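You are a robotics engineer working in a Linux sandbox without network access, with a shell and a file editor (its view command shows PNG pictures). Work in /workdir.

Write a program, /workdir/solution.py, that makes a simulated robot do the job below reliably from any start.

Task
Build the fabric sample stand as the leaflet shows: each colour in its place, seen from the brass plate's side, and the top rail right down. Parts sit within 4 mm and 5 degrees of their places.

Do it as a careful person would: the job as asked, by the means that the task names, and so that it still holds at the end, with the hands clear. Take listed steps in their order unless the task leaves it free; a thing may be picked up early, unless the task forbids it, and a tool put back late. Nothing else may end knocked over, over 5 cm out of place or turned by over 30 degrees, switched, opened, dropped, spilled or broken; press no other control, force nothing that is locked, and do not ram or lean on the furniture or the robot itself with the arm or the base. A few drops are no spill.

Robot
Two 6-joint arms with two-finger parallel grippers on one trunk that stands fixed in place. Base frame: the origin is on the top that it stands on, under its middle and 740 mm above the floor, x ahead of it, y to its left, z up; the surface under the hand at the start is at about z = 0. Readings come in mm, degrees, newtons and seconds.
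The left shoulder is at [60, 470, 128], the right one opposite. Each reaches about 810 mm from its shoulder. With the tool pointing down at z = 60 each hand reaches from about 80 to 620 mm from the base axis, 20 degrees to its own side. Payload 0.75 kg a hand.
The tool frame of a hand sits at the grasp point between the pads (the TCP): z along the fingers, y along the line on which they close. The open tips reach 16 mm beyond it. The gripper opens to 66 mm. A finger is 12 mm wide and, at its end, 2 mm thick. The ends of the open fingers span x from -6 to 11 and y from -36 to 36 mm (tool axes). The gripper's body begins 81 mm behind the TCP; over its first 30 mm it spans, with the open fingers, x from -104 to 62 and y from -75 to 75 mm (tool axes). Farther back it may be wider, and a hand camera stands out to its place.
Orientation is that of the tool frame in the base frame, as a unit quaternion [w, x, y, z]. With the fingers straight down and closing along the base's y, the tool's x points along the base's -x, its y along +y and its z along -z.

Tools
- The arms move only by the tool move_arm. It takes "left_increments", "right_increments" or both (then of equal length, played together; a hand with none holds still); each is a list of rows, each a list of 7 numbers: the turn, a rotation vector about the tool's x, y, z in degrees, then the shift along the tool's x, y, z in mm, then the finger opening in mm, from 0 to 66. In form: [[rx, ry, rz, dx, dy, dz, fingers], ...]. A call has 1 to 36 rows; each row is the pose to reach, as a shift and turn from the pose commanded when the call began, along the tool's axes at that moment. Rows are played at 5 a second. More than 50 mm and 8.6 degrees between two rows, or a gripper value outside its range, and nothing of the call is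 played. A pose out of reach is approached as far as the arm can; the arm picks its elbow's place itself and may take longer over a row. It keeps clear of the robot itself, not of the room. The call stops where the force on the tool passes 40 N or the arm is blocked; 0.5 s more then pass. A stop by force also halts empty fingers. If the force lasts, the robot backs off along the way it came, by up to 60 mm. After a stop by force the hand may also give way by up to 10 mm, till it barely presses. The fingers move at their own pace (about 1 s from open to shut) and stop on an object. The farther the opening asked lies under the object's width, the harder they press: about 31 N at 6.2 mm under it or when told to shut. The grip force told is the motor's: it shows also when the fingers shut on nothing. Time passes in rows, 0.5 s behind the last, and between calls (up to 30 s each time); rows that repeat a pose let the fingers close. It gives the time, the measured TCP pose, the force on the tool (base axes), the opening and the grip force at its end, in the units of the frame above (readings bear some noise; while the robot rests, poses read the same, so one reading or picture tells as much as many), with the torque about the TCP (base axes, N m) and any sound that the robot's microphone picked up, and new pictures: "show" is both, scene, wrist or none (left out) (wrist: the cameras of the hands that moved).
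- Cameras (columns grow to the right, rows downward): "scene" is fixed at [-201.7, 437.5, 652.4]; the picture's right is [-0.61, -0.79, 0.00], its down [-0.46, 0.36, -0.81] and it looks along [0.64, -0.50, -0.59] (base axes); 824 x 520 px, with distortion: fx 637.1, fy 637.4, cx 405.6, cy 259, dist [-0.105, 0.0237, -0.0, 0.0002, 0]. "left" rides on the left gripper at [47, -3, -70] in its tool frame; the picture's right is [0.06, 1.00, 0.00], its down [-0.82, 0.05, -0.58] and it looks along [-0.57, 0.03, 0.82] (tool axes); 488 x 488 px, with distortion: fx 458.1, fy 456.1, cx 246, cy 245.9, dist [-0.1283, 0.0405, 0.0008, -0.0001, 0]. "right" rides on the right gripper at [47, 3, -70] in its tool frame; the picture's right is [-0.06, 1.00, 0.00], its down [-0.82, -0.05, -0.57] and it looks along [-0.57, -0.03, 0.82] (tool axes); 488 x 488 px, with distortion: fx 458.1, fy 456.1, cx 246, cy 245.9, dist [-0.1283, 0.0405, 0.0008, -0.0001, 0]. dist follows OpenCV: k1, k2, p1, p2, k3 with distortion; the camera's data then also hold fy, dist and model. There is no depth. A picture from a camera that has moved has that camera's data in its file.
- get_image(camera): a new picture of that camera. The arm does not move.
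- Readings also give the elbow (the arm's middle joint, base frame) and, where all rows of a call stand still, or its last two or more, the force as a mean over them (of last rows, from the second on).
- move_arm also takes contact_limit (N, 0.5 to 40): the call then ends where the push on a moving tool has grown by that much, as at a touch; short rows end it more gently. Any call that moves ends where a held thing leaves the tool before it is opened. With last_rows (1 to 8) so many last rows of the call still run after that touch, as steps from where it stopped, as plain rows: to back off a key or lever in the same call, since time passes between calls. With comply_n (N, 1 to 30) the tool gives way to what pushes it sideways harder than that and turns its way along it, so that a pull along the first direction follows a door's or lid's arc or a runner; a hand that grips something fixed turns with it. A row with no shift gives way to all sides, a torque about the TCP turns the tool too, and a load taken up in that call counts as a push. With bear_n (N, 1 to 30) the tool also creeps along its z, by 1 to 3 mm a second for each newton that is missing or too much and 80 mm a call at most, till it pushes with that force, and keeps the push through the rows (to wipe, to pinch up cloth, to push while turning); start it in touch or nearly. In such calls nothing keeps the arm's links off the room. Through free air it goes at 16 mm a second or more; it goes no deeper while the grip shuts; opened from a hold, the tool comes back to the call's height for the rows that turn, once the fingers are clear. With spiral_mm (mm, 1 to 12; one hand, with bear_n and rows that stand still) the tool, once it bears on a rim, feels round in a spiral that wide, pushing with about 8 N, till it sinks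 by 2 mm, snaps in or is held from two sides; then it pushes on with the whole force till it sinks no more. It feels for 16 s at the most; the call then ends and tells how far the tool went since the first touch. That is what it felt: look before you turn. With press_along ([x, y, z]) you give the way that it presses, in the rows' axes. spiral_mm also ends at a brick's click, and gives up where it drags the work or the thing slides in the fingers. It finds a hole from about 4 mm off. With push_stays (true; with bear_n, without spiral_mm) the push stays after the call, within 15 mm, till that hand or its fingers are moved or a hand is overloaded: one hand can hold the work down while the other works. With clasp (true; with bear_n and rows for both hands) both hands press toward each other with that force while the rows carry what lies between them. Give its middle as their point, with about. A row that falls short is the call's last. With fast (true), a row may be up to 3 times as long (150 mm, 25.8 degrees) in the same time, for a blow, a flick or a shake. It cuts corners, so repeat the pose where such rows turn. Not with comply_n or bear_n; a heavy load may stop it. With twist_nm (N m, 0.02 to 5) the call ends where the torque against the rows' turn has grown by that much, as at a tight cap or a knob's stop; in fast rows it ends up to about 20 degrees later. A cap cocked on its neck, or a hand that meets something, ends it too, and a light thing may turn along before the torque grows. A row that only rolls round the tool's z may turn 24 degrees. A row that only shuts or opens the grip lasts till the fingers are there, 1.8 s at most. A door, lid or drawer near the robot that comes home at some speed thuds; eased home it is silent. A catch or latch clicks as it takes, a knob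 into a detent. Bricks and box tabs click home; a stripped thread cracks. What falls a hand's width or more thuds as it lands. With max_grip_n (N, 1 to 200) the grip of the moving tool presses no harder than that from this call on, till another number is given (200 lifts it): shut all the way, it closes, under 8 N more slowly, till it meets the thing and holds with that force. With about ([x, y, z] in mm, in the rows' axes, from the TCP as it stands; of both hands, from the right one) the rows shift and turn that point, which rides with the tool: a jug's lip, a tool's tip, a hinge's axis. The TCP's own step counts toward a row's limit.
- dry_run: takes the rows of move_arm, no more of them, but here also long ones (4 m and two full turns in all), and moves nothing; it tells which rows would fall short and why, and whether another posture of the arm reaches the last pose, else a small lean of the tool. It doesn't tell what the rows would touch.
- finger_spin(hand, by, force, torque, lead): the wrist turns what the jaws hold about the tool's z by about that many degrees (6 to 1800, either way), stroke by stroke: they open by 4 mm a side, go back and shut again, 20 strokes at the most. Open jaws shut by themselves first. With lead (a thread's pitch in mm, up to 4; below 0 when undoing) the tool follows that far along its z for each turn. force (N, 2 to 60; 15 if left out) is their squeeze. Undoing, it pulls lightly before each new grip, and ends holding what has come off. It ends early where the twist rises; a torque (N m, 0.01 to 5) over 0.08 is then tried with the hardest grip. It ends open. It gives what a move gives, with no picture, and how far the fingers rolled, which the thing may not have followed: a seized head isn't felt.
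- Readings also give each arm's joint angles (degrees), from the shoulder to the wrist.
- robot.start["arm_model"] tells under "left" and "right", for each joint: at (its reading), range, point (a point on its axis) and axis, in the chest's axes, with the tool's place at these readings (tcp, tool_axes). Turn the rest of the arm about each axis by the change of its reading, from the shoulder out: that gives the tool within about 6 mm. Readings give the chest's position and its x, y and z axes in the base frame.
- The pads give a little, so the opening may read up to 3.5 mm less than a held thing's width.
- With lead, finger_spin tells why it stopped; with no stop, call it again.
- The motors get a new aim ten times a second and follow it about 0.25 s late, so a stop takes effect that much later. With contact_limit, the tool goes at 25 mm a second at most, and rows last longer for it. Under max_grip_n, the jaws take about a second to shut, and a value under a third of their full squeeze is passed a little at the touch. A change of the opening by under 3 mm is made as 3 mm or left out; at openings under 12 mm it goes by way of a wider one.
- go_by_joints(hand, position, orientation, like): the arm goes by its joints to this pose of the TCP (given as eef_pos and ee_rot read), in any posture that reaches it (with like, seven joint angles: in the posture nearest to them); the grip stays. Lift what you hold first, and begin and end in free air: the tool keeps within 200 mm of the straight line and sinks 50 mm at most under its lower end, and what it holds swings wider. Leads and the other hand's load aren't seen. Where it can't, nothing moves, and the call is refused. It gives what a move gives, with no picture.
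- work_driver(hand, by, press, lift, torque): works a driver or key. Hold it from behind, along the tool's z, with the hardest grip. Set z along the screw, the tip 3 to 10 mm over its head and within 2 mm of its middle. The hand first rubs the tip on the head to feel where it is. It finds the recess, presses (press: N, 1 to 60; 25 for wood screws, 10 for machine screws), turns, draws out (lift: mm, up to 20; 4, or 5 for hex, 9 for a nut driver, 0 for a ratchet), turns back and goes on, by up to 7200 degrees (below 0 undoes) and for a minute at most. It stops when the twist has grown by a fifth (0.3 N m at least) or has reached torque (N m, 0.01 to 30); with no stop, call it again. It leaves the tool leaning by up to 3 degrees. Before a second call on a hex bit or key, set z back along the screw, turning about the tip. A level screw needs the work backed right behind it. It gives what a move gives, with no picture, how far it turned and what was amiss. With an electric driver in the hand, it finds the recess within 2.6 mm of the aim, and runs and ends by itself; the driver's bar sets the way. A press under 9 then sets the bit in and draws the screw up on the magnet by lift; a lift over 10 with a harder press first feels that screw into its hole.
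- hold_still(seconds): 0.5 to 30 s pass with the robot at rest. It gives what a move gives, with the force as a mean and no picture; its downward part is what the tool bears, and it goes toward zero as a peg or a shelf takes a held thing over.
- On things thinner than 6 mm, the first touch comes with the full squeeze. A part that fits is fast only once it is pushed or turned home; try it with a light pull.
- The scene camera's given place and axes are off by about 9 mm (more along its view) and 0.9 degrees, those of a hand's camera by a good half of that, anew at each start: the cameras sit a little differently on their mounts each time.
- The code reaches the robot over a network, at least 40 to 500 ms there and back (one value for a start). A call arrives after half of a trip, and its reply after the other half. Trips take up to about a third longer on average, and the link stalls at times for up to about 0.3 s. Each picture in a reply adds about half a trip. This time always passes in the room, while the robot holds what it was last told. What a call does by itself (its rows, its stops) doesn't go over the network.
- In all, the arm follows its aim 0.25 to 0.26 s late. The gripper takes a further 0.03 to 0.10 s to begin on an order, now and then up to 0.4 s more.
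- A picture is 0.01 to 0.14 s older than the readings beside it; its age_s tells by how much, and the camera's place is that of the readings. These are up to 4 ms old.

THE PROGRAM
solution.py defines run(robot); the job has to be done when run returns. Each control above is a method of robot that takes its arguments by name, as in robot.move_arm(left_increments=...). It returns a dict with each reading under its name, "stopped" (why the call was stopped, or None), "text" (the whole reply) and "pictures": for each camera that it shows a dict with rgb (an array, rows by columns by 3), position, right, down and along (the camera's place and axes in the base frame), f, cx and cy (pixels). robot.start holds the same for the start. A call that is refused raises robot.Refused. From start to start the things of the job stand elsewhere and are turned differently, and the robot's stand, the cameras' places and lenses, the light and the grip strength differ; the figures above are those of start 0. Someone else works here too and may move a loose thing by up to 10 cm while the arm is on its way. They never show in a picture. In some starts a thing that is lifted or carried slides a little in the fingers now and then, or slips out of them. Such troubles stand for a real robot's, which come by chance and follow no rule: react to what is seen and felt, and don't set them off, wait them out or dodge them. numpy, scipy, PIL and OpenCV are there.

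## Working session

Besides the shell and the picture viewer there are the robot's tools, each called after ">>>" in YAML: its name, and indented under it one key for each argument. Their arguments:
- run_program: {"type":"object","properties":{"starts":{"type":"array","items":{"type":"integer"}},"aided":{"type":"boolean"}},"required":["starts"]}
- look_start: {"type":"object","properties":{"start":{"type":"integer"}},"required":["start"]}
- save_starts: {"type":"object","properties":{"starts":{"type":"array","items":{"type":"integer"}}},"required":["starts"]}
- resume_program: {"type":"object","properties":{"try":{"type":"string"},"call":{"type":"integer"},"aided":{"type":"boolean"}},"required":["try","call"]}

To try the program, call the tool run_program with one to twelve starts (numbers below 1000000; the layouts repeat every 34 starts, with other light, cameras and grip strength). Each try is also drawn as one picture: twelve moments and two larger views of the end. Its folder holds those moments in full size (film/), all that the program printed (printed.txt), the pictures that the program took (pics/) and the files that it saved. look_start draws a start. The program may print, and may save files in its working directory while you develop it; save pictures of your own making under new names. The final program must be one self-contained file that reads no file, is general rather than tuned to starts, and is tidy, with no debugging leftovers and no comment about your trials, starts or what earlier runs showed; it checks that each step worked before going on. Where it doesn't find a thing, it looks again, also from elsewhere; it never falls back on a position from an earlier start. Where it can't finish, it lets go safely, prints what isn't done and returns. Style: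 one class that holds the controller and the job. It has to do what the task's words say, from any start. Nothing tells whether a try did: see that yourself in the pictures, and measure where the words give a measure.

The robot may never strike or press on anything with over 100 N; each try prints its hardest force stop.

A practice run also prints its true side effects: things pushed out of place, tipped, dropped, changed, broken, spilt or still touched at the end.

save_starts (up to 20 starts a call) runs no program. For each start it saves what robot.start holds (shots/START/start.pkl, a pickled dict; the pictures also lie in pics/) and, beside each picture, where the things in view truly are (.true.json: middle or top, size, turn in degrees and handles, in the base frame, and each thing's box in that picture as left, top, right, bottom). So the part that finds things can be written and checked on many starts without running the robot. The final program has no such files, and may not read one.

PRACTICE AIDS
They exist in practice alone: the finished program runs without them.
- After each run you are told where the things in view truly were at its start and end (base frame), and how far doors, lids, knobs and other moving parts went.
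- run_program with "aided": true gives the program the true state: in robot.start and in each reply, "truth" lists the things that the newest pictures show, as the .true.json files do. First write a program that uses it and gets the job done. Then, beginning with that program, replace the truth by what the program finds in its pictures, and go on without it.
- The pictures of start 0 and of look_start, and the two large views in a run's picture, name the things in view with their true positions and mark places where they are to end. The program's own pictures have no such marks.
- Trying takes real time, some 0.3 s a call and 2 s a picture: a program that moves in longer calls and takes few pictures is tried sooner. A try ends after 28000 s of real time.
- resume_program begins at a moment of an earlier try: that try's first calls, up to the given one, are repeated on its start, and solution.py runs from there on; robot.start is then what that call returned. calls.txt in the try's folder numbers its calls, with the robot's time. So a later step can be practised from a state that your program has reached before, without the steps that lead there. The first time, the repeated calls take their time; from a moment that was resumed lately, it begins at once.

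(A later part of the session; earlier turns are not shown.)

>>> run_program:
  starts: [247,248,249,250,251,252,253,254,255,256]
  aided: true

```text
start 247: the program ran to its end; ended at 389 s after 104 calls; force stops 0; side effects: none; picture: runs/050_start247/film.png
truly, at the start (base frame, mm): grooved post middle [497.0, 313.0, 81.0], turned -77.0 degrees; grooved post middle [508.0, 266.0, 81.0], turned -77.0 degrees; grooved post middle [519.0, 220.0, 81.0], turned -77.0 degrees; grooved post middle [530.0, 173.0, 81.0], turned -77.0 degrees; grooved post middle [541.0, 126.0, 81.0], turned -77.0 degrees; fabric tile middle [277.0, -315.0, 34.0], turned -112.0 degrees; fabric tile middle [329.0, 210.0, 34.0], turned -75.0 degrees; fabric tile middle [237.0, 185.0, 34.0], turned -75.0 degrees; fabric tile middle [366.0, -350.0, 34.0], turned -112.0 degrees; fabric tile middle [376.0, 222.0, 34.0], turned -75.0 degrees; fabric tile middle [322.0, -333.0, 34.0], turned -112.0 degrees; fabric tile middle [232.0, -297.0, 34.0], turned -112.0 degrees; fabric tile middle [283.0, 197.0, 34.0], turned -75.0 degrees; top rail middle [462.0, -221.0, 10.0], turned -86.0 degrees; sample stand base middle [335.0, -50.0, 17.0], turned -90.0 degrees; tile holder middle [306.0, 204.0, 10.0], turned -75.0 degrees
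truly, at the end (base frame, mm): grooved post middle [480.0, 10.0, 11.0], turned -14.0 degrees; grooved post middle [508.0, 266.0, 81.0], turned -77.0 degrees; grooved post middle [519.0, 220.0, 81.0], turned -77.0 degrees; grooved post middle [530.0, 173.0, 81.0], turned -77.0 degrees; grooved post middle [541.0, 126.0, 81.0], turned -77.0 degrees; fabric tile middle [277.0, -315.0, 34.0], turned -112.0 degrees; fabric tile middle [329.0, 210.0, 34.0], turned -75.0 degrees; fabric tile middle [237.0, 185.0, 34.0], turned -75.0 degrees; fabric tile middle [366.0, -350.0, 34.0], turned -112.0 degrees; fabric tile middle [376.0, 222.0, 34.0], turned -75.0 degrees; fabric tile middle [322.0, -333.0, 34.0], turned -112.0 degrees; fabric tile middle [232.0, -297.0, 34.0], turned -112.0 degrees; fabric tile middle [283.0, 197.0, 34.0], turned -75.0 degrees; top rail middle [462.0, -221.0, 10.0], turned -86.0 degrees; tile holder middle [299.0, -324.0, 10.0], turned -112.0 degrees; model vase middle [313.0, 522.0, 19.0], turned -90.0 degrees
the post slipped out of the fingers
Not fitted: post 1, post 2, post 3, post 4, post 5, the yellow tile, the teal tile, the red tile, the black tile, the blue tile, the white tile, the green tile, the pink tile, the rail

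start 248: the program ran to its end; ended at 1933 s after 685 calls; force stops 0; side effects: none; picture: runs/050_start248/film.png
truly, at the start (base frame, mm): grooved post middle [553.0, 253.0, 81.0], turned -108.0 degrees; grooved post middle [538.0, 207.0, 81.0], turned -108.0 degrees; grooved post middle [523.0, 161.0, 81.0], turned -108.0 degrees; grooved post middle [508.0, 116.0, 81.0], turned -108.0 degrees; grooved post middle [493.0, 70.0, 81.0], turned -108.0 degrees; fabric tile middle [200.0, -365.0, 34.0], turned -95.0 degrees; fabric tile middle [292.0, 160.0, 34.0], turned -87.0 degrees; fabric tile middle [196.0, 155.0, 34.0], turned -87.0 degrees; fabric tile middle [296.0, -373.0, 34.0], turned -95.0 degrees; fabric tile middle [340.0, 162.0, 34.0], turned -87.0 degrees; fabric tile middle [248.0, -369.0, 34.0], turned -95.0 degrees; fabric tile middle [152.0, -360.0, 34.0], turned -95.0 degrees; fabric tile middle [244.0, 157.0, 34.0], turned -87.0 degrees; top rail middle [433.0, -305.0, 10.0], turned -88.0 degrees; model drawer middle [390.0, 463.0, 10.0], turned -90.0 degrees; model window middle [467.0, 575.0, 76.0], turned -90.0 degrees
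truly, at the end (base frame, mm): grooved post middle [335.0, -236.0, 85.0], turned -90.0 degrees; grooved post middle [335.0, -168.0, 85.0], turned -90.0 degrees; grooved post middle [335.0, -100.0, 85.0], turned -90.0 degrees; grooved post middle [335.0, -32.0, 85.0], turned -90.0 degrees; grooved post middle [335.0, 36.0, 85.0], turned -91.0 degrees; fabric tile middle [335.0, 2.0, 62.0], turned -90.0 degrees; fabric tile middle [335.0, -66.0, 62.0], turned -90.0 degrees; fabric tile middle [335.0, -133.0, 62.0], turned -90.0 degrees; fabric tile middle [335.0, -202.0, 62.0], turned -91.0 degrees; fabric tile middle [367.0, 106.0, 18.0], turned -60.0 degrees; fabric tile middle [248.0, -369.0, 34.0], turned -95.0 degrees; fabric tile middle [153.0, -360.0, 34.0], turned -95.0 degrees; fabric tile middle [245.0, 158.0, 34.0], turned -87.0 degrees; top rail middle [433.0, -305.0, 10.0], turned -88.0 degrees; tile holder middle [224.0, -367.0, 10.0], turned -95.0 degrees; model vase middle [313.0, 472.0, 19.0], turned -90.0 degrees
the post slipped out of the fingers
the tile slipped out of the fingers
the tile slipped out of the fingers
Not fitted: the blue tile, the white tile, the green tile, the pink tile, the rail

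start 249: the program ran to its end; ended at 1081 s after 531 calls; force stops 0; side effects: none; picture: runs/050_start249/film.png
truly, at the start (base frame, mm): grooved post middle [501.0, 315.0, 81.0], turned -70.0 degrees; grooved post middle [518.0, 270.0, 81.0], turned -70.0 degrees; grooved post middle [534.0, 225.0, 81.0], turned -70.0 degrees; grooved post middle [551.0, 180.0, 81.0], turned -70.0 degrees; grooved post middle [568.0, 135.0, 81.0], turned -70.0 degrees; fabric tile middle [311.0, -348.0, 34.0], turned -66.0 degrees; fabric tile middle [266.0, 221.0, 34.0], turned -119.0 degrees; fabric tile middle [182.0, 267.0, 34.0], turned -119.0 degrees; fabric tile middle [399.0, -309.0, 34.0], turned -66.0 degrees; fabric tile middle [308.0, 198.0, 34.0], turned -119.0 degrees; fabric tile middle [355.0, -328.0, 34.0], turned -66.0 degrees; fabric tile middle [267.0, -367.0, 34.0], turned -66.0 degrees; fabric tile middle [224.0, 244.0, 34.0], turned -119.0 degrees; top rail middle [483.0, -236.0, 10.0], turned -91.0 degrees; tile holder middle [333.0, -338.0, 10.0], turned -66.0 degrees; tile holder middle [245.0, 232.0, 10.0], turned -119.0 degrees
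truly, at the end (base frame, mm): grooved post middle [584.0, 351.0, 26.0], turned -66.0 degrees; grooved post middle [518.0, 270.0, 81.0], turned -70.0 degrees; grooved post middle [534.0, 225.0, 81.0], turned -70.0 degrees; grooved post middle [551.0, 180.0, 81.0], turned -70.0 degrees; grooved post middle [568.0, 135.0, 81.0], turned -70.0 degrees; fabric tile middle [311.0, -348.0, 34.0], turned -66.0 degrees; fabric tile middle [266.0, 221.0, 34.0], turned -119.0 degrees; fabric tile middle [182.0, 267.0, 34.0], turned -119.0 degrees; fabric tile middle [399.0, -309.0, 34.0], turned -66.0 degrees; fabric tile middle [308.0, 198.0, 34.0], turned -119.0 degrees; fabric tile middle [355.0, -328.0, 34.0], turned -66.0 degrees; fabric tile middle [267.0, -367.0, 34.0], turned -66.0 degrees; fabric tile middle [224.0, 244.0, 34.0], turned -119.0 degrees; top rail middle [483.0, -236.0, 10.0], turned -91.0 degrees; tile holder middle [333.0, -338.0, 10.0], turned -66.0 degrees; model vase middle [313.0, 522.0, 19.0], turned -90.0 degrees
the post slipped out of the fingers
the post slipped out of the fingers
Not fitted: post 1, post 2, post 3, post 4, post 5, the yellow tile, the teal tile, the red tile, the black tile, the blue tile, the white tile, the green tile, the pink tile, the rail

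start 250: the program ran to its end; ended at 872 s after 186 calls; force stops 0; side effects: none; picture: runs/050_start250/film.png
truly, at the start (base frame, mm): grooved post middle [509.0, 314.0, 81.0], turned -90.0 degrees; grooved post middle [509.0, 266.0, 81.0], turned -90.0 degrees; grooved post middle [510.0, 218.0, 81.0], turned -90.0 degrees; grooved post middle [510.0, 170.0, 81.0], turned -90.0 degrees; grooved post middle [510.0, 122.0, 81.0], turned -90.0 degrees; fabric tile middle [213.0, -347.0, 34.0], turned -95.0 degrees; fabric tile middle [300.0, 248.0, 34.0], turned -100.0 degrees; fabric tile middle [205.0, 265.0, 34.0], turned -100.0 degrees; fabric tile middle [308.0, -355.0, 34.0], turned -95.0 degrees; fabric tile middle [347.0, 239.0, 34.0], turned -100.0 degrees; fabric tile middle [260.0, -351.0, 34.0], turned -95.0 degrees; fabric tile middle [165.0, -342.0, 34.0], turned -95.0 degrees; fabric tile middle [252.0, 256.0, 34.0], turned -100.0 degrees; top rail middle [451.0, -236.0, 10.0], turned -100.0 degrees; tile holder middle [237.0, -349.0, 10.0], turned -95.0 degrees; tile holder middle [276.0, 252.0, 10.0], turned -100.0 degrees
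truly, at the end (base frame, mm): grooved post middle [335.0, -186.0, 85.0], turned -90.0 degrees; grooved post middle [397.0, 250.0, 45.0], turned 12.0 degrees; grooved post middle [510.0, 218.0, 81.0], turned -90.0 degrees; grooved post middle [510.0, 170.0, 81.0], turned -90.0 degrees; grooved post middle [510.0, 122.0, 81.0], turned -90.0 degrees; fabric tile middle [213.0, -347.0, 34.0], turned -95.0 degrees; fabric tile middle [300.0, 248.0, 34.0], turned -100.0 degrees; fabric tile middle [205.0, 265.0, 34.0], turned -100.0 degrees; fabric tile middle [308.0, -355.0, 34.0], turned -95.0 degrees; fabric tile middle [344.0, 239.0, 35.0], turned -100.0 degrees; fabric tile middle [260.0, -351.0, 34.0], turned -95.0 degrees; fabric tile middle [165.0, -342.0, 34.0], turned -95.0 degrees; fabric tile middle [252.0, 256.0, 34.0], turned -100.0 degrees; top rail middle [451.0, -236.0, 10.0], turned -100.0 degrees; tile holder middle [237.0, -349.0, 10.0], turned -95.0 degrees; tile holder middle [276.0, 252.0, 10.0], turned -100.0 degrees
the post slipped out of the fingers
Not fitted: post 2, post 3, post 4, post 5, the yellow tile, the teal tile, the red tile, the black tile, the blue tile, the white tile, the green tile, the pink tile, the rail

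start 251: the program ran to its end; ended at 1396 s after 501 calls; force stops 0; side effects: none; picture: runs/050_start251/film.png
truly, at the start (base frame, mm): grooved post middle [570.0, 358.0, 81.0], turned -117.0 degrees; grooved post middle [548.0, 315.0, 81.0], turned -117.0 degrees; grooved post middle [526.0, 273.0, 81.0], turned -117.0 degrees; grooved post middle [504.0, 230.0, 81.0], turned -117.0 degrees; grooved post middle [482.0, 187.0, 81.0], turned -117.0 degrees; fabric tile middle [178.0, -268.0, 34.0], turned -80.0 degrees; fabric tile middle [247.0, 250.0, 34.0], turned -84.0 degrees; fabric tile middle [151.0, 240.0, 34.0], turned -84.0 degrees; fabric tile middle [273.0, -252.0, 34.0], turned -80.0 degrees; fabric tile middle [294.0, 255.0, 34.0], turned -84.0 degrees; fabric tile middle [225.0, -260.0, 34.0], turned -80.0 degrees; fabric tile middle [131.0, -276.0, 34.0], turned -80.0 degrees; fabric tile middle [199.0, 245.0, 34.0], turned -84.0 degrees; top rail middle [452.0, -145.0, 10.0], turned -80.0 degrees; model drawer middle [390.0, 563.0, 10.0], turned -90.0 degrees; model vase middle [313.0, 572.0, 19.0], turned -90.0 degrees
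truly, at the end (base frame, mm): grooved post middle [335.0, -136.0, 85.0], turned -90.0 degrees; grooved post middle [335.0, -68.0, 85.0], turned -91.0 degrees; grooved post middle [335.0, 0.0, 85.0], turned -90.0 degrees; grooved post middle [335.0, 68.0, 85.0], turned -90.0 degrees; grooved post middle [335.0, 136.0, 85.0], turned -90.0 degrees; fabric tile middle [335.0, 103.0, 62.0], turned -91.0 degrees; fabric tile middle [335.0, 34.0, 62.0], turned -90.0 degrees; fabric tile middle [335.0, -35.0, 62.0], turned -90.0 degrees; fabric tile middle [323.0, -228.0, 6.0], turned -85.0 degrees; fabric tile middle [294.0, 255.0, 34.0], turned -84.0 degrees; fabric tile middle [225.0, -260.0, 34.0], turned -80.0 degrees; fabric tile middle [131.0, -276.0, 34.0], turned -80.0 degrees; fabric tile middle [199.0, 245.0, 34.0], turned -84.0 degrees; top rail middle [452.0, -145.0, 10.0], turned -80.0 degrees; tile holder middle [202.0, -264.0, 10.0], turned -80.0 degrees; tile holder middle [223.0, 247.0, 10.0], turned -84.0 degrees
the post slipped out of the fingers
the tile slipped out of the fingers
Not fitted: the black tile, the blue tile, the white tile, the green tile, the pink tile, the rail

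start 252: the program ran to its end; ended at 1493 s after 802 calls; force stops 0; side effects: none; picture: runs/050_start252/film.png
truly, at the start (base frame, mm): grooved post middle [481.0, 351.0, 81.0], turned -86.0 degrees; grooved post middle [484.0, 303.0, 81.0], turned -86.0 degrees; grooved post middle [487.0, 256.0, 81.0], turned -86.0 degrees; grooved post middle [490.0, 208.0, 81.0], turned -86.0 degrees; grooved post middle [493.0, 160.0, 81.0], turned -86.0 degrees; fabric tile middle [241.0, -283.0, 34.0], turned -87.0 degrees; fabric tile middle [347.0, 204.0, 34.0], turned -96.0 degrees; fabric tile middle [252.0, 214.0, 34.0], turned -96.0 degrees; fabric tile middle [337.0, -278.0, 34.0], turned -87.0 degrees; fabric tile middle [395.0, 198.0, 34.0], turned -96.0 degrees; fabric tile middle [289.0, -280.0, 34.0], turned -87.0 degrees; fabric tile middle [194.0, -286.0, 34.0], turned -87.0 degrees; fabric tile middle [299.0, 209.0, 34.0], turned -96.0 degrees; top rail middle [464.0, -265.0, 10.0], turned -83.0 degrees; tile holder middle [265.0, -282.0, 10.0], turned -87.0 degrees; tile holder middle [323.0, 206.0, 10.0], turned -96.0 degrees
truly, at the end (base frame, mm): grooved post middle [335.0, -186.0, 85.0], turned -90.0 degrees; grooved post middle [335.0, -118.0, 85.0], turned 89.0 degrees; grooved post middle [335.0, -50.0, 85.0], turned -90.0 degrees; grooved post middle [335.0, 18.0, 85.0], turned -90.0 degrees; grooved post middle [335.0, 86.0, 85.0], turned -90.0 degrees; fabric tile middle [334.0, 51.0, 62.0], turned -90.0 degrees; fabric tile middle [313.0, 150.0, 34.0], turned 129.0 degrees; fabric tile middle [252.0, 214.0, 34.0], turned -96.0 degrees; fabric tile middle [337.0, -278.0, 34.0], turned -87.0 degrees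; fabric tile middle [395.0, 198.0, 34.0], turned -96.0 degrees; fabric tile middle [289.0, -281.0, 34.0], turned -87.0 degrees; fabric tile middle [193.0, -286.0, 34.0], turned -87.0 degrees; fabric tile middle [299.0, 209.0, 34.0], turned -96.0 degrees; top rail middle [464.0, -265.0, 10.0], turned -83.0 degrees; tile holder middle [265.0, -282.0, 10.0], turned -87.0 degrees; model vase middle [313.0, 522.0, 19.0], turned -90.0 degrees
the post slipped out of the fingers
the tile slipped out of the fingers
Not fitted: the teal tile, the red tile, the black tile, the blue tile, the white tile, the green tile, the pink tile, the rail

start 253: the program ran to its end; ended at 1252 s after 627 calls; force stops 0; side effects: none; picture: runs/050_start253/film.png
truly, at the start (base frame, mm): grooved post middle [480.0, 343.0, 81.0], turned -75.0 degrees; grooved post middle [492.0, 296.0, 81.0], turned -75.0 degrees; grooved post middle [504.0, 250.0, 81.0], turned -75.0 degrees; grooved post middle [516.0, 203.0, 81.0], turned -75.0 degrees; grooved post middle [528.0, 157.0, 81.0], turned -75.0 degrees; fabric tile middle [229.0, -333.0, 34.0], turned -106.0 degrees; fabric tile middle [287.0, 244.0, 34.0], turned -107.0 degrees; fabric tile middle [195.0, 271.0, 34.0], turned -107.0 degrees; fabric tile middle [322.0, -359.0, 34.0], turned -106.0 degrees; fabric tile middle [333.0, 230.0, 34.0], turned -107.0 degrees; fabric tile middle [276.0, -346.0, 34.0], turned -106.0 degrees; fabric tile middle [183.0, -320.0, 34.0], turned -106.0 degrees; fabric tile middle [241.0, 258.0, 34.0], turned -107.0 degrees; top rail middle [445.0, -143.0, 10.0], turned -100.0 degrees; tile holder middle [252.0, -340.0, 10.0], turned -106.0 degrees; model vase middle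 [313.0, 522.0, 19.0], turned -90.0 degrees
truly, at the end (base frame, mm): grooved post middle [565.0, 258.0, 29.0], turned -165.0 degrees; grooved post middle [492.0, 296.0, 81.0], turned -72.0 degrees; grooved post middle [505.0, 245.0, 81.0], turned -75.0 degrees; grooved post middle [516.0, 203.0, 81.0], turned -75.0 degrees; grooved post middle [528.0, 157.0, 81.0], turned -75.0 degrees; fabric tile middle [287.0, 244.0, 34.0], turned -107.0 degrees; fabric tile middle [195.0, 271.0, 34.0], turned -107.0 degrees; fabric tile middle [322.0, -359.0, 34.0], turned -106.0 degrees; fabric tile middle [333.0, 230.0, 34.0], turned -107.0 degrees; fabric tile middle [276.0, -346.0, 34.0], turned -106.0 degrees; fabric tile middle [183.0, -320.0, 34.0], turned -106.0 degrees; fabric tile middle [241.0, 258.0, 34.0], turned -107.0 degrees; top rail middle [445.0, -143.0, 10.0], turned -100.0 degrees; tile holder middle [252.0, -340.0, 10.0], turned -106.0 degrees; tile holder middle [264.0, 251.0, 10.0], turned -107.0 degrees; model vase middle [313.0, 522.0, 19.0], turned -90.0 degrees
the post slipped out of the fingers
Not fitted: post 1, post 2, post 3, post 4, post 5, the yellow tile, the teal tile, the red tile, the black tile, the blue tile, the white tile, the green tile, the pink tile, the rail

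start 254: the program ran to its end; ended at 1294 s after 450 calls; force stops 0; side effects: none; picture: runs/050_start254/film.png
truly, at the start (base frame, mm): grooved post middle [489.0, 355.0, 81.0], turned -89.0 degrees; grooved post middle [490.0, 307.0, 81.0], turned -89.0 degrees; grooved post middle [491.0, 259.0, 81.0], turned -89.0 degrees; grooved post middle [492.0, 211.0, 81.0], turned -89.0 degrees; grooved post middle [493.0, 163.0, 81.0], turned -89.0 degrees; fabric tile middle [267.0, -270.0, 34.0], turned -74.0 degrees; fabric tile middle [200.0, 257.0, 34.0], turned -108.0 degrees; fabric tile middle [109.0, 286.0, 34.0], turned -108.0 degrees; fabric tile middle [359.0, -243.0, 34.0], turned -74.0 degrees; fabric tile middle [246.0, 242.0, 34.0], turned -108.0 degrees; fabric tile middle [313.0, -257.0, 34.0], turned -74.0 degrees; fabric tile middle [220.0, -283.0, 34.0], turned -74.0 degrees; fabric tile middle [154.0, 272.0, 34.0], turned -108.0 degrees; top rail middle [431.0, -219.0, 10.0], turned -91.0 degrees; model drawer middle [340.0, 563.0, 10.0], turned -90.0 degrees; model vase middle [263.0, 572.0, 19.0], turned -90.0 degrees
truly, at the end (base frame, mm): grooved post middle [285.0, -136.0, 85.0], turned -91.0 degrees; grooved post middle [285.0, -68.0, 85.0], turned -90.0 degrees; grooved post middle [285.0, 0.0, 85.0], turned -91.0 degrees; grooved post middle [285.0, 68.0, 85.0], turned -90.0 degrees; grooved post middle [285.0, 136.0, 85.0], turned -90.0 degrees; fabric tile middle [285.0, 101.0, 62.0], turned -90.0 degrees; fabric tile middle [209.0, 241.0, 48.0], turned -109.0 degrees; fabric tile middle [109.0, 286.0, 34.0], turned -108.0 degrees; fabric tile middle [359.0, -243.0, 34.0], turned -74.0 degrees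; fabric tile middle [246.0, 242.0, 34.0], turned -108.0 degrees; fabric tile middle [313.0, -256.0, 34.0], turned -74.0 degrees; fabric tile middle [221.0, -283.0, 34.0], turned -74.0 degrees; fabric tile middle [154.0, 272.0, 34.0], turned -108.0 degrees; top rail middle [431.0, -219.0, 10.0], turned -91.0 degrees; tile holder middle [290.0, -263.0, 10.0], turned -74.0 degrees; tile holder middle [177.0, 264.0, 10.0], turned -108.0 degrees
the post slipped out of the fingers
the tile slipped out of the fingers
Not fitted: the teal tile, the red tile, the black tile, the blue tile, the white tile, the green tile, the pink tile, the rail

start 255: the program ran to its end; ended at 1436 s after 466 calls; force stops 0; side effects: none; picture: runs/050_start255/film.png
truly, at the start (base frame, mm): grooved post middle [500.0, 321.0, 81.0], turned -72.0 degrees; grooved post middle [515.0, 275.0, 81.0], turned -72.0 degrees; grooved post middle [530.0, 229.0, 81.0], turned -72.0 degrees; grooved post middle [545.0, 184.0, 81.0], turned -72.0 degrees; grooved post middle [559.0, 138.0, 81.0], turned -72.0 degrees; fabric tile middle [321.0, -333.0, 34.0], turned -107.0 degrees; fabric tile middle [234.0, 210.0, 34.0], turned -110.0 degrees; fabric tile middle [144.0, 243.0, 34.0], turned -110.0 degrees; fabric tile middle [413.0, -361.0, 34.0], turned -107.0 degrees; fabric tile middle [279.0, 193.0, 34.0], turned -110.0 degrees; fabric tile middle [367.0, -347.0, 34.0], turned -107.0 degrees; fabric tile middle [275.0, -319.0, 34.0], turned -107.0 degrees; fabric tile middle [189.0, 227.0, 34.0], turned -110.0 degrees; top rail middle [480.0, -255.0, 10.0], turned -90.0 degrees; tile holder middle [344.0, -340.0, 10.0], turned -107.0 degrees; model drawer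 middle [390.0, 513.0, 10.0], turned -90.0 degrees
truly, at the end (base frame, mm): grooved post middle [335.0, -186.0, 85.0], turned -90.0 degrees; grooved post middle [335.0, -118.0, 85.0], turned -90.0 degrees; grooved post middle [335.0, -50.0, 85.0], turned -90.0 degrees; grooved post middle [335.0, 18.0, 85.0], turned -91.0 degrees; grooved post middle [335.0, 86.0, 85.0], turned -90.0 degrees; fabric tile middle [335.0, 52.0, 62.0], turned -90.0 degrees; fabric tile middle [254.0, 177.0, 46.0], turned -109.0 degrees; fabric tile middle [144.0, 243.0, 34.0], turned -110.0 degrees; fabric tile middle [413.0, -361.0, 34.0], turned -107.0 degrees; fabric tile middle [282.0, 192.0, 35.0], turned -110.0 degrees; fabric tile middle [367.0, -347.0, 34.0], turned -107.0 degrees; fabric tile middle [275.0, -319.0, 34.0], turned -107.0 degrees; fabric tile middle [189.0, 227.0, 34.0], turned -110.0 degrees; top rail middle [480.0, -255.0, 10.0], turned -90.0 degrees; tile holder middle [344.0, -340.0, 10.0], turned -107.0 degrees; tile holder middle [212.0, 218.0, 10.0], turned -110.0 degrees
the post slipped out of the fingers
the tile slipped out of the fingers
Not fitted: the teal tile, the red tile, the black tile, the blue tile, the white tile, the green tile, the pink tile, the rail

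start 256: the program ran to its end; ended at 941 s after 300 calls; force stops 0; side effects: none; picture: runs/050_start256/film.png
truly, at the start (base frame, mm): grooved post middle [471.0, 331.0, 81.0], turned -89.0 degrees; grooved post middle [473.0, 283.0, 81.0], turned -89.0 degrees; grooved post middle [474.0, 235.0, 81.0], turned -89.0 degrees; grooved post middle [475.0, 187.0, 81.0], turned -89.0 degrees; grooved post middle [476.0, 139.0, 81.0], turned -89.0 degrees; fabric tile middle [275.0, -366.0, 34.0], turned -83.0 degrees; fabric tile middle [166.0, 190.0, 34.0], turned -79.0 degrees; fabric tile middle [370.0, -355.0, 34.0], turned -83.0 degrees; fabric tile middle [307.0, 219.0, 34.0], turned -79.0 degrees; fabric tile middle [323.0, -360.0, 34.0], turned -83.0 degrees; fabric tile middle [227.0, -371.0, 34.0], turned -83.0 degrees; fabric tile middle [213.0, 200.0, 34.0], turned -79.0 degrees; top rail middle [462.0, -194.0, 10.0], turned -79.0 degrees; tile holder middle [299.0, -363.0, 10.0], turned -83.0 degrees; model vase middle [313.0, 522.0, 19.0], turned -90.0 degrees; model drawer middle [390.0, 513.0, 10.0], turned -90.0 degrees
truly, at the end (base frame, mm): grooved post middle [335.0, -186.0, 85.0], turned -90.0 degrees; grooved post middle [335.0, -118.0, 85.0], turned -90.0 degrees; grooved post middle [335.0, -50.0, 85.0], turned -90.0 degrees; grooved post middle [335.0, 18.0, 85.0], turned -90.0 degrees; grooved post middle [448.0, 6.0, 10.0], turned -114.0 degrees; fabric tile middle [275.0, -366.0, 34.0], turned -83.0 degrees; fabric tile middle [260.0, 209.0, 34.0], turned -79.0 degrees; fabric tile middle [166.0, 190.0, 34.0], turned -79.0 degrees; fabric tile middle [370.0, -355.0, 34.0], turned -83.0 degrees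; fabric tile middle [307.0, 219.0, 34.0], turned -79.0 degrees; fabric tile middle [323.0, -360.0, 34.0], turned -83.0 degrees; fabric tile middle [227.0, -371.0, 34.0], turned -83.0 degrees; top rail middle [462.0, -194.0, 10.0], turned -79.0 degrees; tile holder middle [299.0, -363.0, 10.0], turned -83.0 degrees; model vase middle [313.0, 522.0, 19.0], turned -90.0 degrees; tile holder middle [237.0, 205.0, 10.0], turned -79.0 degrees
the post slipped out of the fingers
Not fitted: post 5, the yellow tile, the teal tile, the red tile, the black tile, the blue tile, the white tile, the green tile, the pink tile, the rail
```

```bash
cd /workdir && for r in $(grep -l 'norm(np.ptp(path' runs/*/solution.py | xargs -n1 dirname); do echo $r $(grep -c '\] DROP ' $r/out.txt) $(grep -c 'slipped' $r/printed.txt) $(tail -1 $r/printed.txt | cut -c1-50); done; echo; grep -l 'left the tool' runs/*/calls.txt | head -30; grep -H 'STOP stopped.*left the tool' runs/*/out.txt | cut -c1-220
```

```text
runs/022_start15 1 1 Not fitted: post 1, post 2, post 3, post 4, post 5
runs/022_start16 1 1 Not fitted: post 4, post 5, the yellow tile, the t
runs/022_start17 4 3 The stand is built.
runs/022_start18 1 1 Not fitted: post 5, the yellow tile, the teal tile
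runs/035_start36 3 3 Not fitted: the black tile, the blue tile, the whi
runs/035_start37 1 1 Not fitted: post 3, post 4, post 5, the yellow til
runs/035_start63 3 3 AssertionError
runs/050_start247 1 1 Not fitted: post 1, post 2, post 3, post 4, post 5
runs/050_start248 3 3 Not fitted: the blue tile, the white tile, the gre
runs/050_start249 1 2 Not fitted: post 1, post 2, post 3, post 4, post 5
runs/050_start250 1 1 Not fitted: post 2, post 3, post 4, post 5, the ye
runs/050_start251 2 2 Not fitted: the black tile, the blue tile, the whi
runs/050_start252 2 2 Not fitted: the teal tile, the red tile, the black
runs/050_start253 1 1 Not fitted: post 1, post 2, post 3, post 4, post 5
runs/050_start254 2 2 Not fitted: the teal tile, the red tile, the black
runs/050_start255 2 2 Not fitted: the teal tile, the red tile, the black
runs/050_start256 1 1 Not fitted: post 5, the yellow tile, the teal tile

runs/037_start136/out.txt:[907 t1851 c191] STOP stopped in row 12 (right hand): the held thing left the tool; the commanded pose is now the measured one [66.0, 0.0] [[196.8, -54.2, 260.2], [469.0, -138.0, 56.9]]
runs/048_start231/out.txt:[817 t2297 c465] STOP stopped in row 10 (right hand): the held thing left the tool; the commanded pose is now the measured one [65.7, 0.0] [[202.0, -41.7, 262.5], [458.9, -237.0, 54.2]]
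runs/050_start249/out.txt:[463 t557 c189] STOP stopped in row 6 (left hand): the held thing left the tool; the commanded pose is now the measured one [0.0, 65.9] [[572.2, 359.0, 123.5], [248.1, -377.7, 292.2]]
```

```bash
cd /workdir && for s in 247 256 251; do echo == $s; awk '{l[NR]=$0; if(/\] DROP /)last=NR} END{for(i=last;i<=NR && i<last+70;i++)print l[i]}' runs/050_start$s/out.txt | grep -v 'spot.*rack\|spot.*base\|spot.*rail' | cut -c1-200 | tail -22; done
```

```text
== 247
[87 t307 c74] fit 28 l {'post 4': 0.0} [ 0.  0. -0. -0.  0. -0.]
[87 t307 c74] CONFIRM post 4 False post rack est [499.8 312.   84.2] [-0.3  0.1 12.6] true ([508.0, 266.0, 81.0], -77.0, 0)
[90 t321 c75] fit 29 r {'base': 0.98, 'post 4': 0.54} [-0.3 -0.3 -0.2 -0.2 -0.1  0.1]
[92 t328 c75] fit 30 r {'base': 1.0, 'post 4': 0.52} [-0.2 -0.3 -1.2 -0.1 -0.   0.1]
[92 t328 c75] CONFIRM post 4 False base est [ 332.3 -186.6   87.1] [-0.3 -0.3 -0.9] true ([480.0, 10.0, 11.0], -14.0, 90)
[95 t335 c98] spot 31 post 4 0.56 [462.1 -63.8  11.  -58.5  75.5  58.5]
[95 t335 c98] SEARCH post 4 right [462.1 -63.8  11.  -58.5  75.5  58.5]
[97 t363 c98] fit 32 r {'post 4': 0.98} [-2.8  0.4  1.   0.3  0.6 -0.1]
[97 t363 c98]   agree 32 79.87385028600693
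[97 t363 c98]   agree 32 72.68635082244873
[99 t369 c99] fit 33 r {'post 4': 0.97} [ 0.1 -0.4 -0.1 -0.1 -0.2  0.1]
[99 t369 c99]   agree 33 68.49985045194626
[99 t369 c99]   agree 33 54.92115044593811
[101 t375 c99] fit 34 r {'post 4': 0.99} [ 0.5  0.2  0.1  0.1 -0.1 -0. ]
[101 t375 c100]   agree 34 77.69815027713776
[101 t375 c100]   agree 34 72.6710005402565
[101 t375 c100] EXAMINED post 4 est [480.7   7.9  12.8] [-58.6  75.8  58.1] true ([480.0, 10.0, 11.0], -14.0, 90)
[101 t375 c100] MARK examined
[101 t375 c100] RECOVERED post 4 True
[101 t375 c102] NO PLAN post 4
[101 t375 c102] INSTALL post 4 False
[101 t375 c102] MARK post 4
== 256
[271 t813 c150] CONFIRM post 0 False post rack est [472.7 143.8  76.7] [-0.6  1.1  1.5] true ([448.0, 6.0, 10.0], -114.0, 90)
[275 t827 c151] fit 67 l {'base': 1.0, 'post 0': 0.29, 'post 1': 0.71, 'post 2': 0.94, 'post 3': 0.25, 'post 4': 0.12} [ 1.6  0.1  0.6 -0.2  0.1  0.3]
[277 t833 c151] fit 68 l {'base': 0.99, 'post 0': 0.2, 'post 1': 0.98, 'post 2': 1.0, 'post 3': 0.93, 'post 4': 1.0} [ 0.6 -0.3 -0.1 -0.1  0.2  0. ]
[277 t833 c151] CONFIRM post 0 False base est [332.   89.2  83.9] [-0.2 -0.7 -0.3] true ([335.0, 18.0, 85.0], -90.0, 0)
[280 t841 c175] spot 69 post 0 0.57 [390.3  59.7  10.   84.5  36.7  36.7]
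[282 t871 c197] spot 70 post 0 0.66 [392.2  59.4  10.   84.5  36.6  36.6]
[282 t871 c197] SEARCH post 0 left [392.2  59.4  10.   84.5  36.6  36.6]
[284 t900 c201] fit 71 l {'post 0': 0.99} [-0.2  2.4  0.   0.8 -0.3 -0.2]
[284 t900 c201]   agree 71 83.09890031814575
[284 t900 c201]   agree 71 69.27950018644333
[286 t910 c203] fit 72 l {'post 0': 0.92} [ 0.2 -0.7  0.1 -0.4  0.2  0.2]
[286 t910 c203]   agree 72 36.07175028324127
[286 t910 c203]   agree 72 32.35780030488968
[288 t921 c204] fit 73 l {'post 0': 0.96} [ 0.3 -0.2 -0.2 -0.2 -0.1 -0.3]
[288 t921 c204]   agree 73 88.92530083656311
[288 t921 c204]   agree 73 82.16600114107132
[288 t921 c204] EXAMINED post 0 est [445.2   9.1  11.1] [84.6 36.8 36.1] true ([448.0, 6.0, 10.0], -114.0, 90)
[288 t921 c204] MARK examined
[288 t921 c204] RECOVERED post 0 True
[296 t0 c206] NO PLAN post 0
[296 t0 c206] INSTALL post 0 False
[296 t0 c206] MARK post 0
== 251
[471 t1286 c232] SEARCH left rack left [218.5 248.8   0.1  -0.    0.    6. ]
[476 t1308 c243] SEARCH post rack left [520.9 275.1  -0.1   0.    0.  -27.6]
[479 t1323 c243] fit 107 r {'right rack': 1.0, 'right tile 0': 0.96, 'right tile 2': 0.88, 'right tile 3': 0.21} [-0.5  0.4  0.3  0.   0.1  0. ]
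[479 t1323 c244] fit 107 r {'right tile 3': 0.0} [ 0. -0.  0.  0. -0.  0.]
[481 t1328 c244] fit 108 r {'right rack': 0.97, 'right tile 0': 0.91, 'right tile 2': 0.77, 'right tile 3': 0.41} [-0.3  0.1  0.2 -0.   0.1  0. ]
[481 t1328 c244] fit 108 r {'right tile 3': 0.0} [ 0.  0.  0.  0. -0.  0.]
[481 t1328 c244] CONFIRM right tile 3 False right rack est [ 267.1 -253.1   33.5] [ 0.4 -3.3  9.8] true ([225.0, -260.0, 34.0], -80.0, 0)
[485 t1340 c245] fit 109 r {'base': 0.8, 'right tile 1': 0.0, 'right tile 3': 0.37, 'left tile 0': 0.88, 'left tile 2': 0.0, 'post 0': 0.0, 'post 1': 0.0, 'post 2': 0.95, 'post 3': 0.72, 'post 4': 0.8
[487 t1345 c245] fit 110 r {'base': 0.99, 'right tile 1': 0.38, 'right tile 3': 0.31, 'left tile 0': 1.0, 'left tile 2': 1.0, 'post 0': 0.78, 'post 1': 0.94, 'post 2': 0.98, 'post 3': 0.95, 'post 4': 
[487 t1345 c245] CONFIRM right tile 3 False base est [ 331.4 -100.9   64.7] [ 0.   0.4 -0.3] true ([335.0, -35.0, 62.0], -90.0, 0)
[490 t1352 c251] spot 111 right tile 3 0.57 [ 321.9 -257.5    6.   -73.2   66.7   73.2]
[492 t1360 c256] spot 112 right tile 3 0.48 [ 290.8 -231.3    6.    -4.    89.9    4. ]
[492 t1360 c256] SEARCH right tile 3 right [ 290.8 -231.3    6.    -4.    89.9    4. ]
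[494 t1371 c257] fit 113 r {'right tile 3': 0.98} [ 1.1  1.6  0.7  0.7 -0.2 -0.7]
[496 t1376 c258] fit 114 r {'right tile 3': 0.89} [ 0.   0.  -1.1 -0.  -0.1 -0. ]
[498 t1384 c258] fit 115 r {'right tile 3': 1.0} [-0.2  0.3  0.8 -0.1 -0.   0.2]
[498 t1384 c260] EXAMINED right tile 3 est [ 319.4 -227.4    5.1] [-3.8 89.6  3.1] true ([323.0, -228.0, 6.0], -85.0, 90)
[498 t1384 c260] MARK examined
[498 t1384 c260] RECOVERED right tile 3 True
[498 t1384 c262] NO PLAN right tile 3
[498 t1384 c262] INSTALL right tile 3 False
[498 t1384 c262] MARK right tile 3
```

```bash
cd /workdir && grep -v 'spot.*rack\|spot.*base\|spot.*rail\|agree' runs/050_start249/out.txt | awk '/\] DROP /{p=1} p' | cut -c1-220 | head -60; python3 - <<'E'
import cv2,numpy as np
ims=[cv2.imread(f'/workdir/runs/050_start{s}/film.png') for s in range(247,257)]
print(ims[0].shape)
E
cat dev/ends.py
```

```text
[55 t199 c41] DROP post 4 0.1 [523. 321.  98.  -2.  -5.  20.]
[57 t202 c41] RECOVER post 4
[57 t202 c41] MARK mishap
[70 t236 c52] SEARCH base right [340.8 -54.7  -0.1  -0.   -0.   -0.8]
[73 t250 c57] SEARCH right rack right [ 332.3 -342.6   -0.1   -0.     0.    23.4]
[78 t269 c65] SEARCH rail right [ 483.7 -243.6   -0.1   -0.    -0.    -1.3]
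[81 t281 c71] SEARCH left rack left [257.  228.5  -0.1   0.    0.  -29.4]
[86 t304 c83] SEARCH post rack left [545.3 216.    0.2   0.   -0.   19.5]
[89 t320 c84] fit 29 l {'post rack': 0.97, 'post 0': 0.95, 'post 1': 0.96, 'post 2': 0.98, 'post 3': 1.0, 'post 4': 0.38} [-0.3 -0.4  0.9 -0.1  0.   0. ]
[89 t320 c84] fit 29 l {'post 4': 0.0} [ 0. -0.  0. -0.  0.  0.]
[91 t326 c86] fit 30 l {'post rack': 1.0, 'post 0': 0.97, 'post 1': 0.97, 'post 2': 0.97, 'post 3': 0.93, 'post 4': 0.32} [ 0.3 -1.3  0.6 -0.1 -0.   0.1]
[91 t326 c86] fit 30 l {'post 4': 0.0} [-0.  0.  0. -0.  0.  0.]
[91 t326 c86] CONFIRM post 4 False post rack est [512.9 306.9  79.4] [-0.5  0.2 20. ] true ([518.0, 270.0, 81.0], -70.0, 0)
[94 t341 c87] fit 31 r {'base': 0.97, 'post 4': 0.44} [-1.  -0.3 -0.2 -0.1 -0.1  0. ]
[96 t349 c87] fit 32 r {'base': 1.0, 'post 4': 0.33} [-0.9  0.1 -0.7 -0.1  0.  -0. ]
[96 t349 c87] CONFIRM post 4 False base est [ 338.2 -190.9   85.2] [ 0.2  0.1 -0.9] true ([568.0, 135.0, 81.0], -70.0, 0)
[99 t358 c105] spot 33 post 4 0.65 [548.4 319.2  11.  -13.7  89.2  13.7]
[101 t380 c121] spot 34 post 4 0.66 [548.8 318.5  11.  -13.7  89.3  13.7]
[101 t380 c121] SEARCH post 4 left [548.8 318.5  11.  -13.7  89.3  13.7]
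[103 t401 c123] fit 35 l {'post 4': 0.94} [-4.1  2.5 -4.   0.1  0.3 -0.4]
[105 t410 c126] fit 36 l {'post 4': 0.82} [ 2.4 -1.3 -1.2 -0.2 -0.4  0.6]
[107 t418 c126] fit 37 l {'post 4': 0.94} [-0.5 -0.   1.5 -0.1 -0.  -0.1]
[107 t418 c126] EXAMINED post 4 est [614.8 340.5  13.5] [-13.6  89.1  13.8] true ([602.0, 350.0, 11.0], -72.0, 90)
[107 t418 c126] MARK examined
[107 t418 c126] RECOVERED post 4 True
[455 t0 c186] PLAN post 4 left lean 90 [ 0. -0.] to [190. -53.  11. -69.  69.  69.] fall 0.0
[457 t541 c186] fit 38 l {'post 4': 1.0} [-1.   0.2  2.3  0.1 -0.4  1. ]
[459 t545 c186]   trim 0 [-0.2  0.2 -0.9] [-0.1  0.1  0.1]
[460 t547 c186]   trim 0 [-0.2 -0.5 -0.4] [-0.1  0.2  0.1]
[462 t552 c186] TAKE post 4 True 18.9 [-1.2  0.   0.1 -0.  -0.   0. ]
[463 t557 c189] HEARD stopped in row 6 (left hand): the held thing left the tool; the commanded pose is now the measured one
[463 t557 c189] STOP stopped in row 6 (left hand): the held thing left the tool; the commanded pose is now the measured one [0.0, 65.9] [[572.2, 359.0, 123.5], [248.1, -377.7, 292.2]]
[463 t557 c189] RECOVER post 4
[463 t557 c189] MARK mishap
[476 t596 c205] SEARCH base right [340.7 -55.1  -0.    0.    0.   -0.9]
[479 t612 c212] SEARCH right rack right [ 331.8 -342.8   -0.1   -0.     0.    23.3]
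[484 t631 c219] SEARCH rail right [ 483.7 -244.    -0.    -0.    -0.    -1.4]
[487 t643 c227] SEARCH left rack left [257.3 228.4  -0.1  -0.    0.  -29.4]
[492 t670 c243] SEARCH post rack left [545.2 215.7   0.1   0.    0.   19.5]
[495 t684 c261] spot 47 post 4 0.26 [ 669.9  370.1   10.9  112.1   27.2 -112.1]
[497 t706 c277] spot 48 post 4 0.26 [671.7 368.6  10.   80.3 -48.3 -48.3]
[499 t724 c295] spot 49 post 4 0.28 [672.9 368.5  10.   80.2 -48.5 -48.5]
[501 t747 c313] spot 50 post 4 0.29 [639.5 477.1  10.9  70.   68.8 -70. ]
[503 t769 c331] spot 51 post 4 0.16 [603.5 180.5  11.  -83.6  58.7  83.6]
[505 t791 c352] spot 52 post 4 0.26 [ 679.   378.    11.   112.3   26.9 -112.3]
[507 t815 c369] spot 53 post 4 0.42 [548.9 315.3  11.  -20.   88.4  20. ]
[509 t836 c388] spot 54 post 4 0.14 [ 669.8  372.2   11.   111.9   27.4 -111.9]
[511 t858 c408] spot 55 post 4 0.2 [503.3 493.8  10.   90.   -1.5  -1.5]
[513 t884 c429] spot 56 post 4 0.29 [550.1 293.9  10.   49.9  93.3  93.3]
[515 t912 c450] spot 57 post 4 0.17 [499.4 329.5  10.    1.7 126.5 126.5]
[517 t937 c467] spot 58 post 4 0.23 [ 667.5  372.9   11.   108.9   31.7 -108.9]
[519 t959 c485] spot 59 post 4 0.19 [547.4 310.2  11.  -20.7  88.3  20.7]
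[521 t980 c503] spot 60 post 4 0.25 [542.  306.   11.  -21.1  88.2  21.1]
[523 t1001 c522] spot 61 post 4 0.23 [540.4 303.8  10.   53.7  89.4  89.4]
[524 t1026 c522] NO VANTAGE right (array([[541.83, 333.17,   0.  ]]), 430, 59.039940596844886, 62, 0.0, 215)
[524 t1026 c522] NO VANTAGE right (array([[541.83, 483.17,   0.  ]]), 430, 63.1832228205422, 62, 0.0, 215)
[526 t1034 c539] spot 62 post 4 0.67 [615.7 296.4  10.   35.2 106.3 106.3]
[526 t1034 c539] NO VANTAGE right (array([[619.84, 281.02,  21.  ],
       [718.75, 414.06,  21.01],
       [599.8 , 295.92,  21.  ],
(1000, 1280, 3)
import sys,glob,cv2,numpy as np,os
ims=[]
for d in sorted(glob.glob(f'runs/{sys.argv[1]}_*')):
    f=sorted(glob.glob(d+'/pics/*.png')+glob.glob(d+'/pics/*.jpg'),key=lambda p:int(os.path.basename(p).split('_')[0]))[-1]
    im=cv2.imread(f)[::-1,::-1].copy(); im=cv2.resize(im,(440,440)); cv2.putText(im,d.split('start')[1],(5,25),0,0.9,(0,0,255),2); ims.append(im)
while len(ims)%4: ims.append(ims[0]*0)
cv2.imwrite('dev/a.png',np.vstack([np.hstack(ims[i:i+4]) for i in range(0,len(ims),4)]))
```

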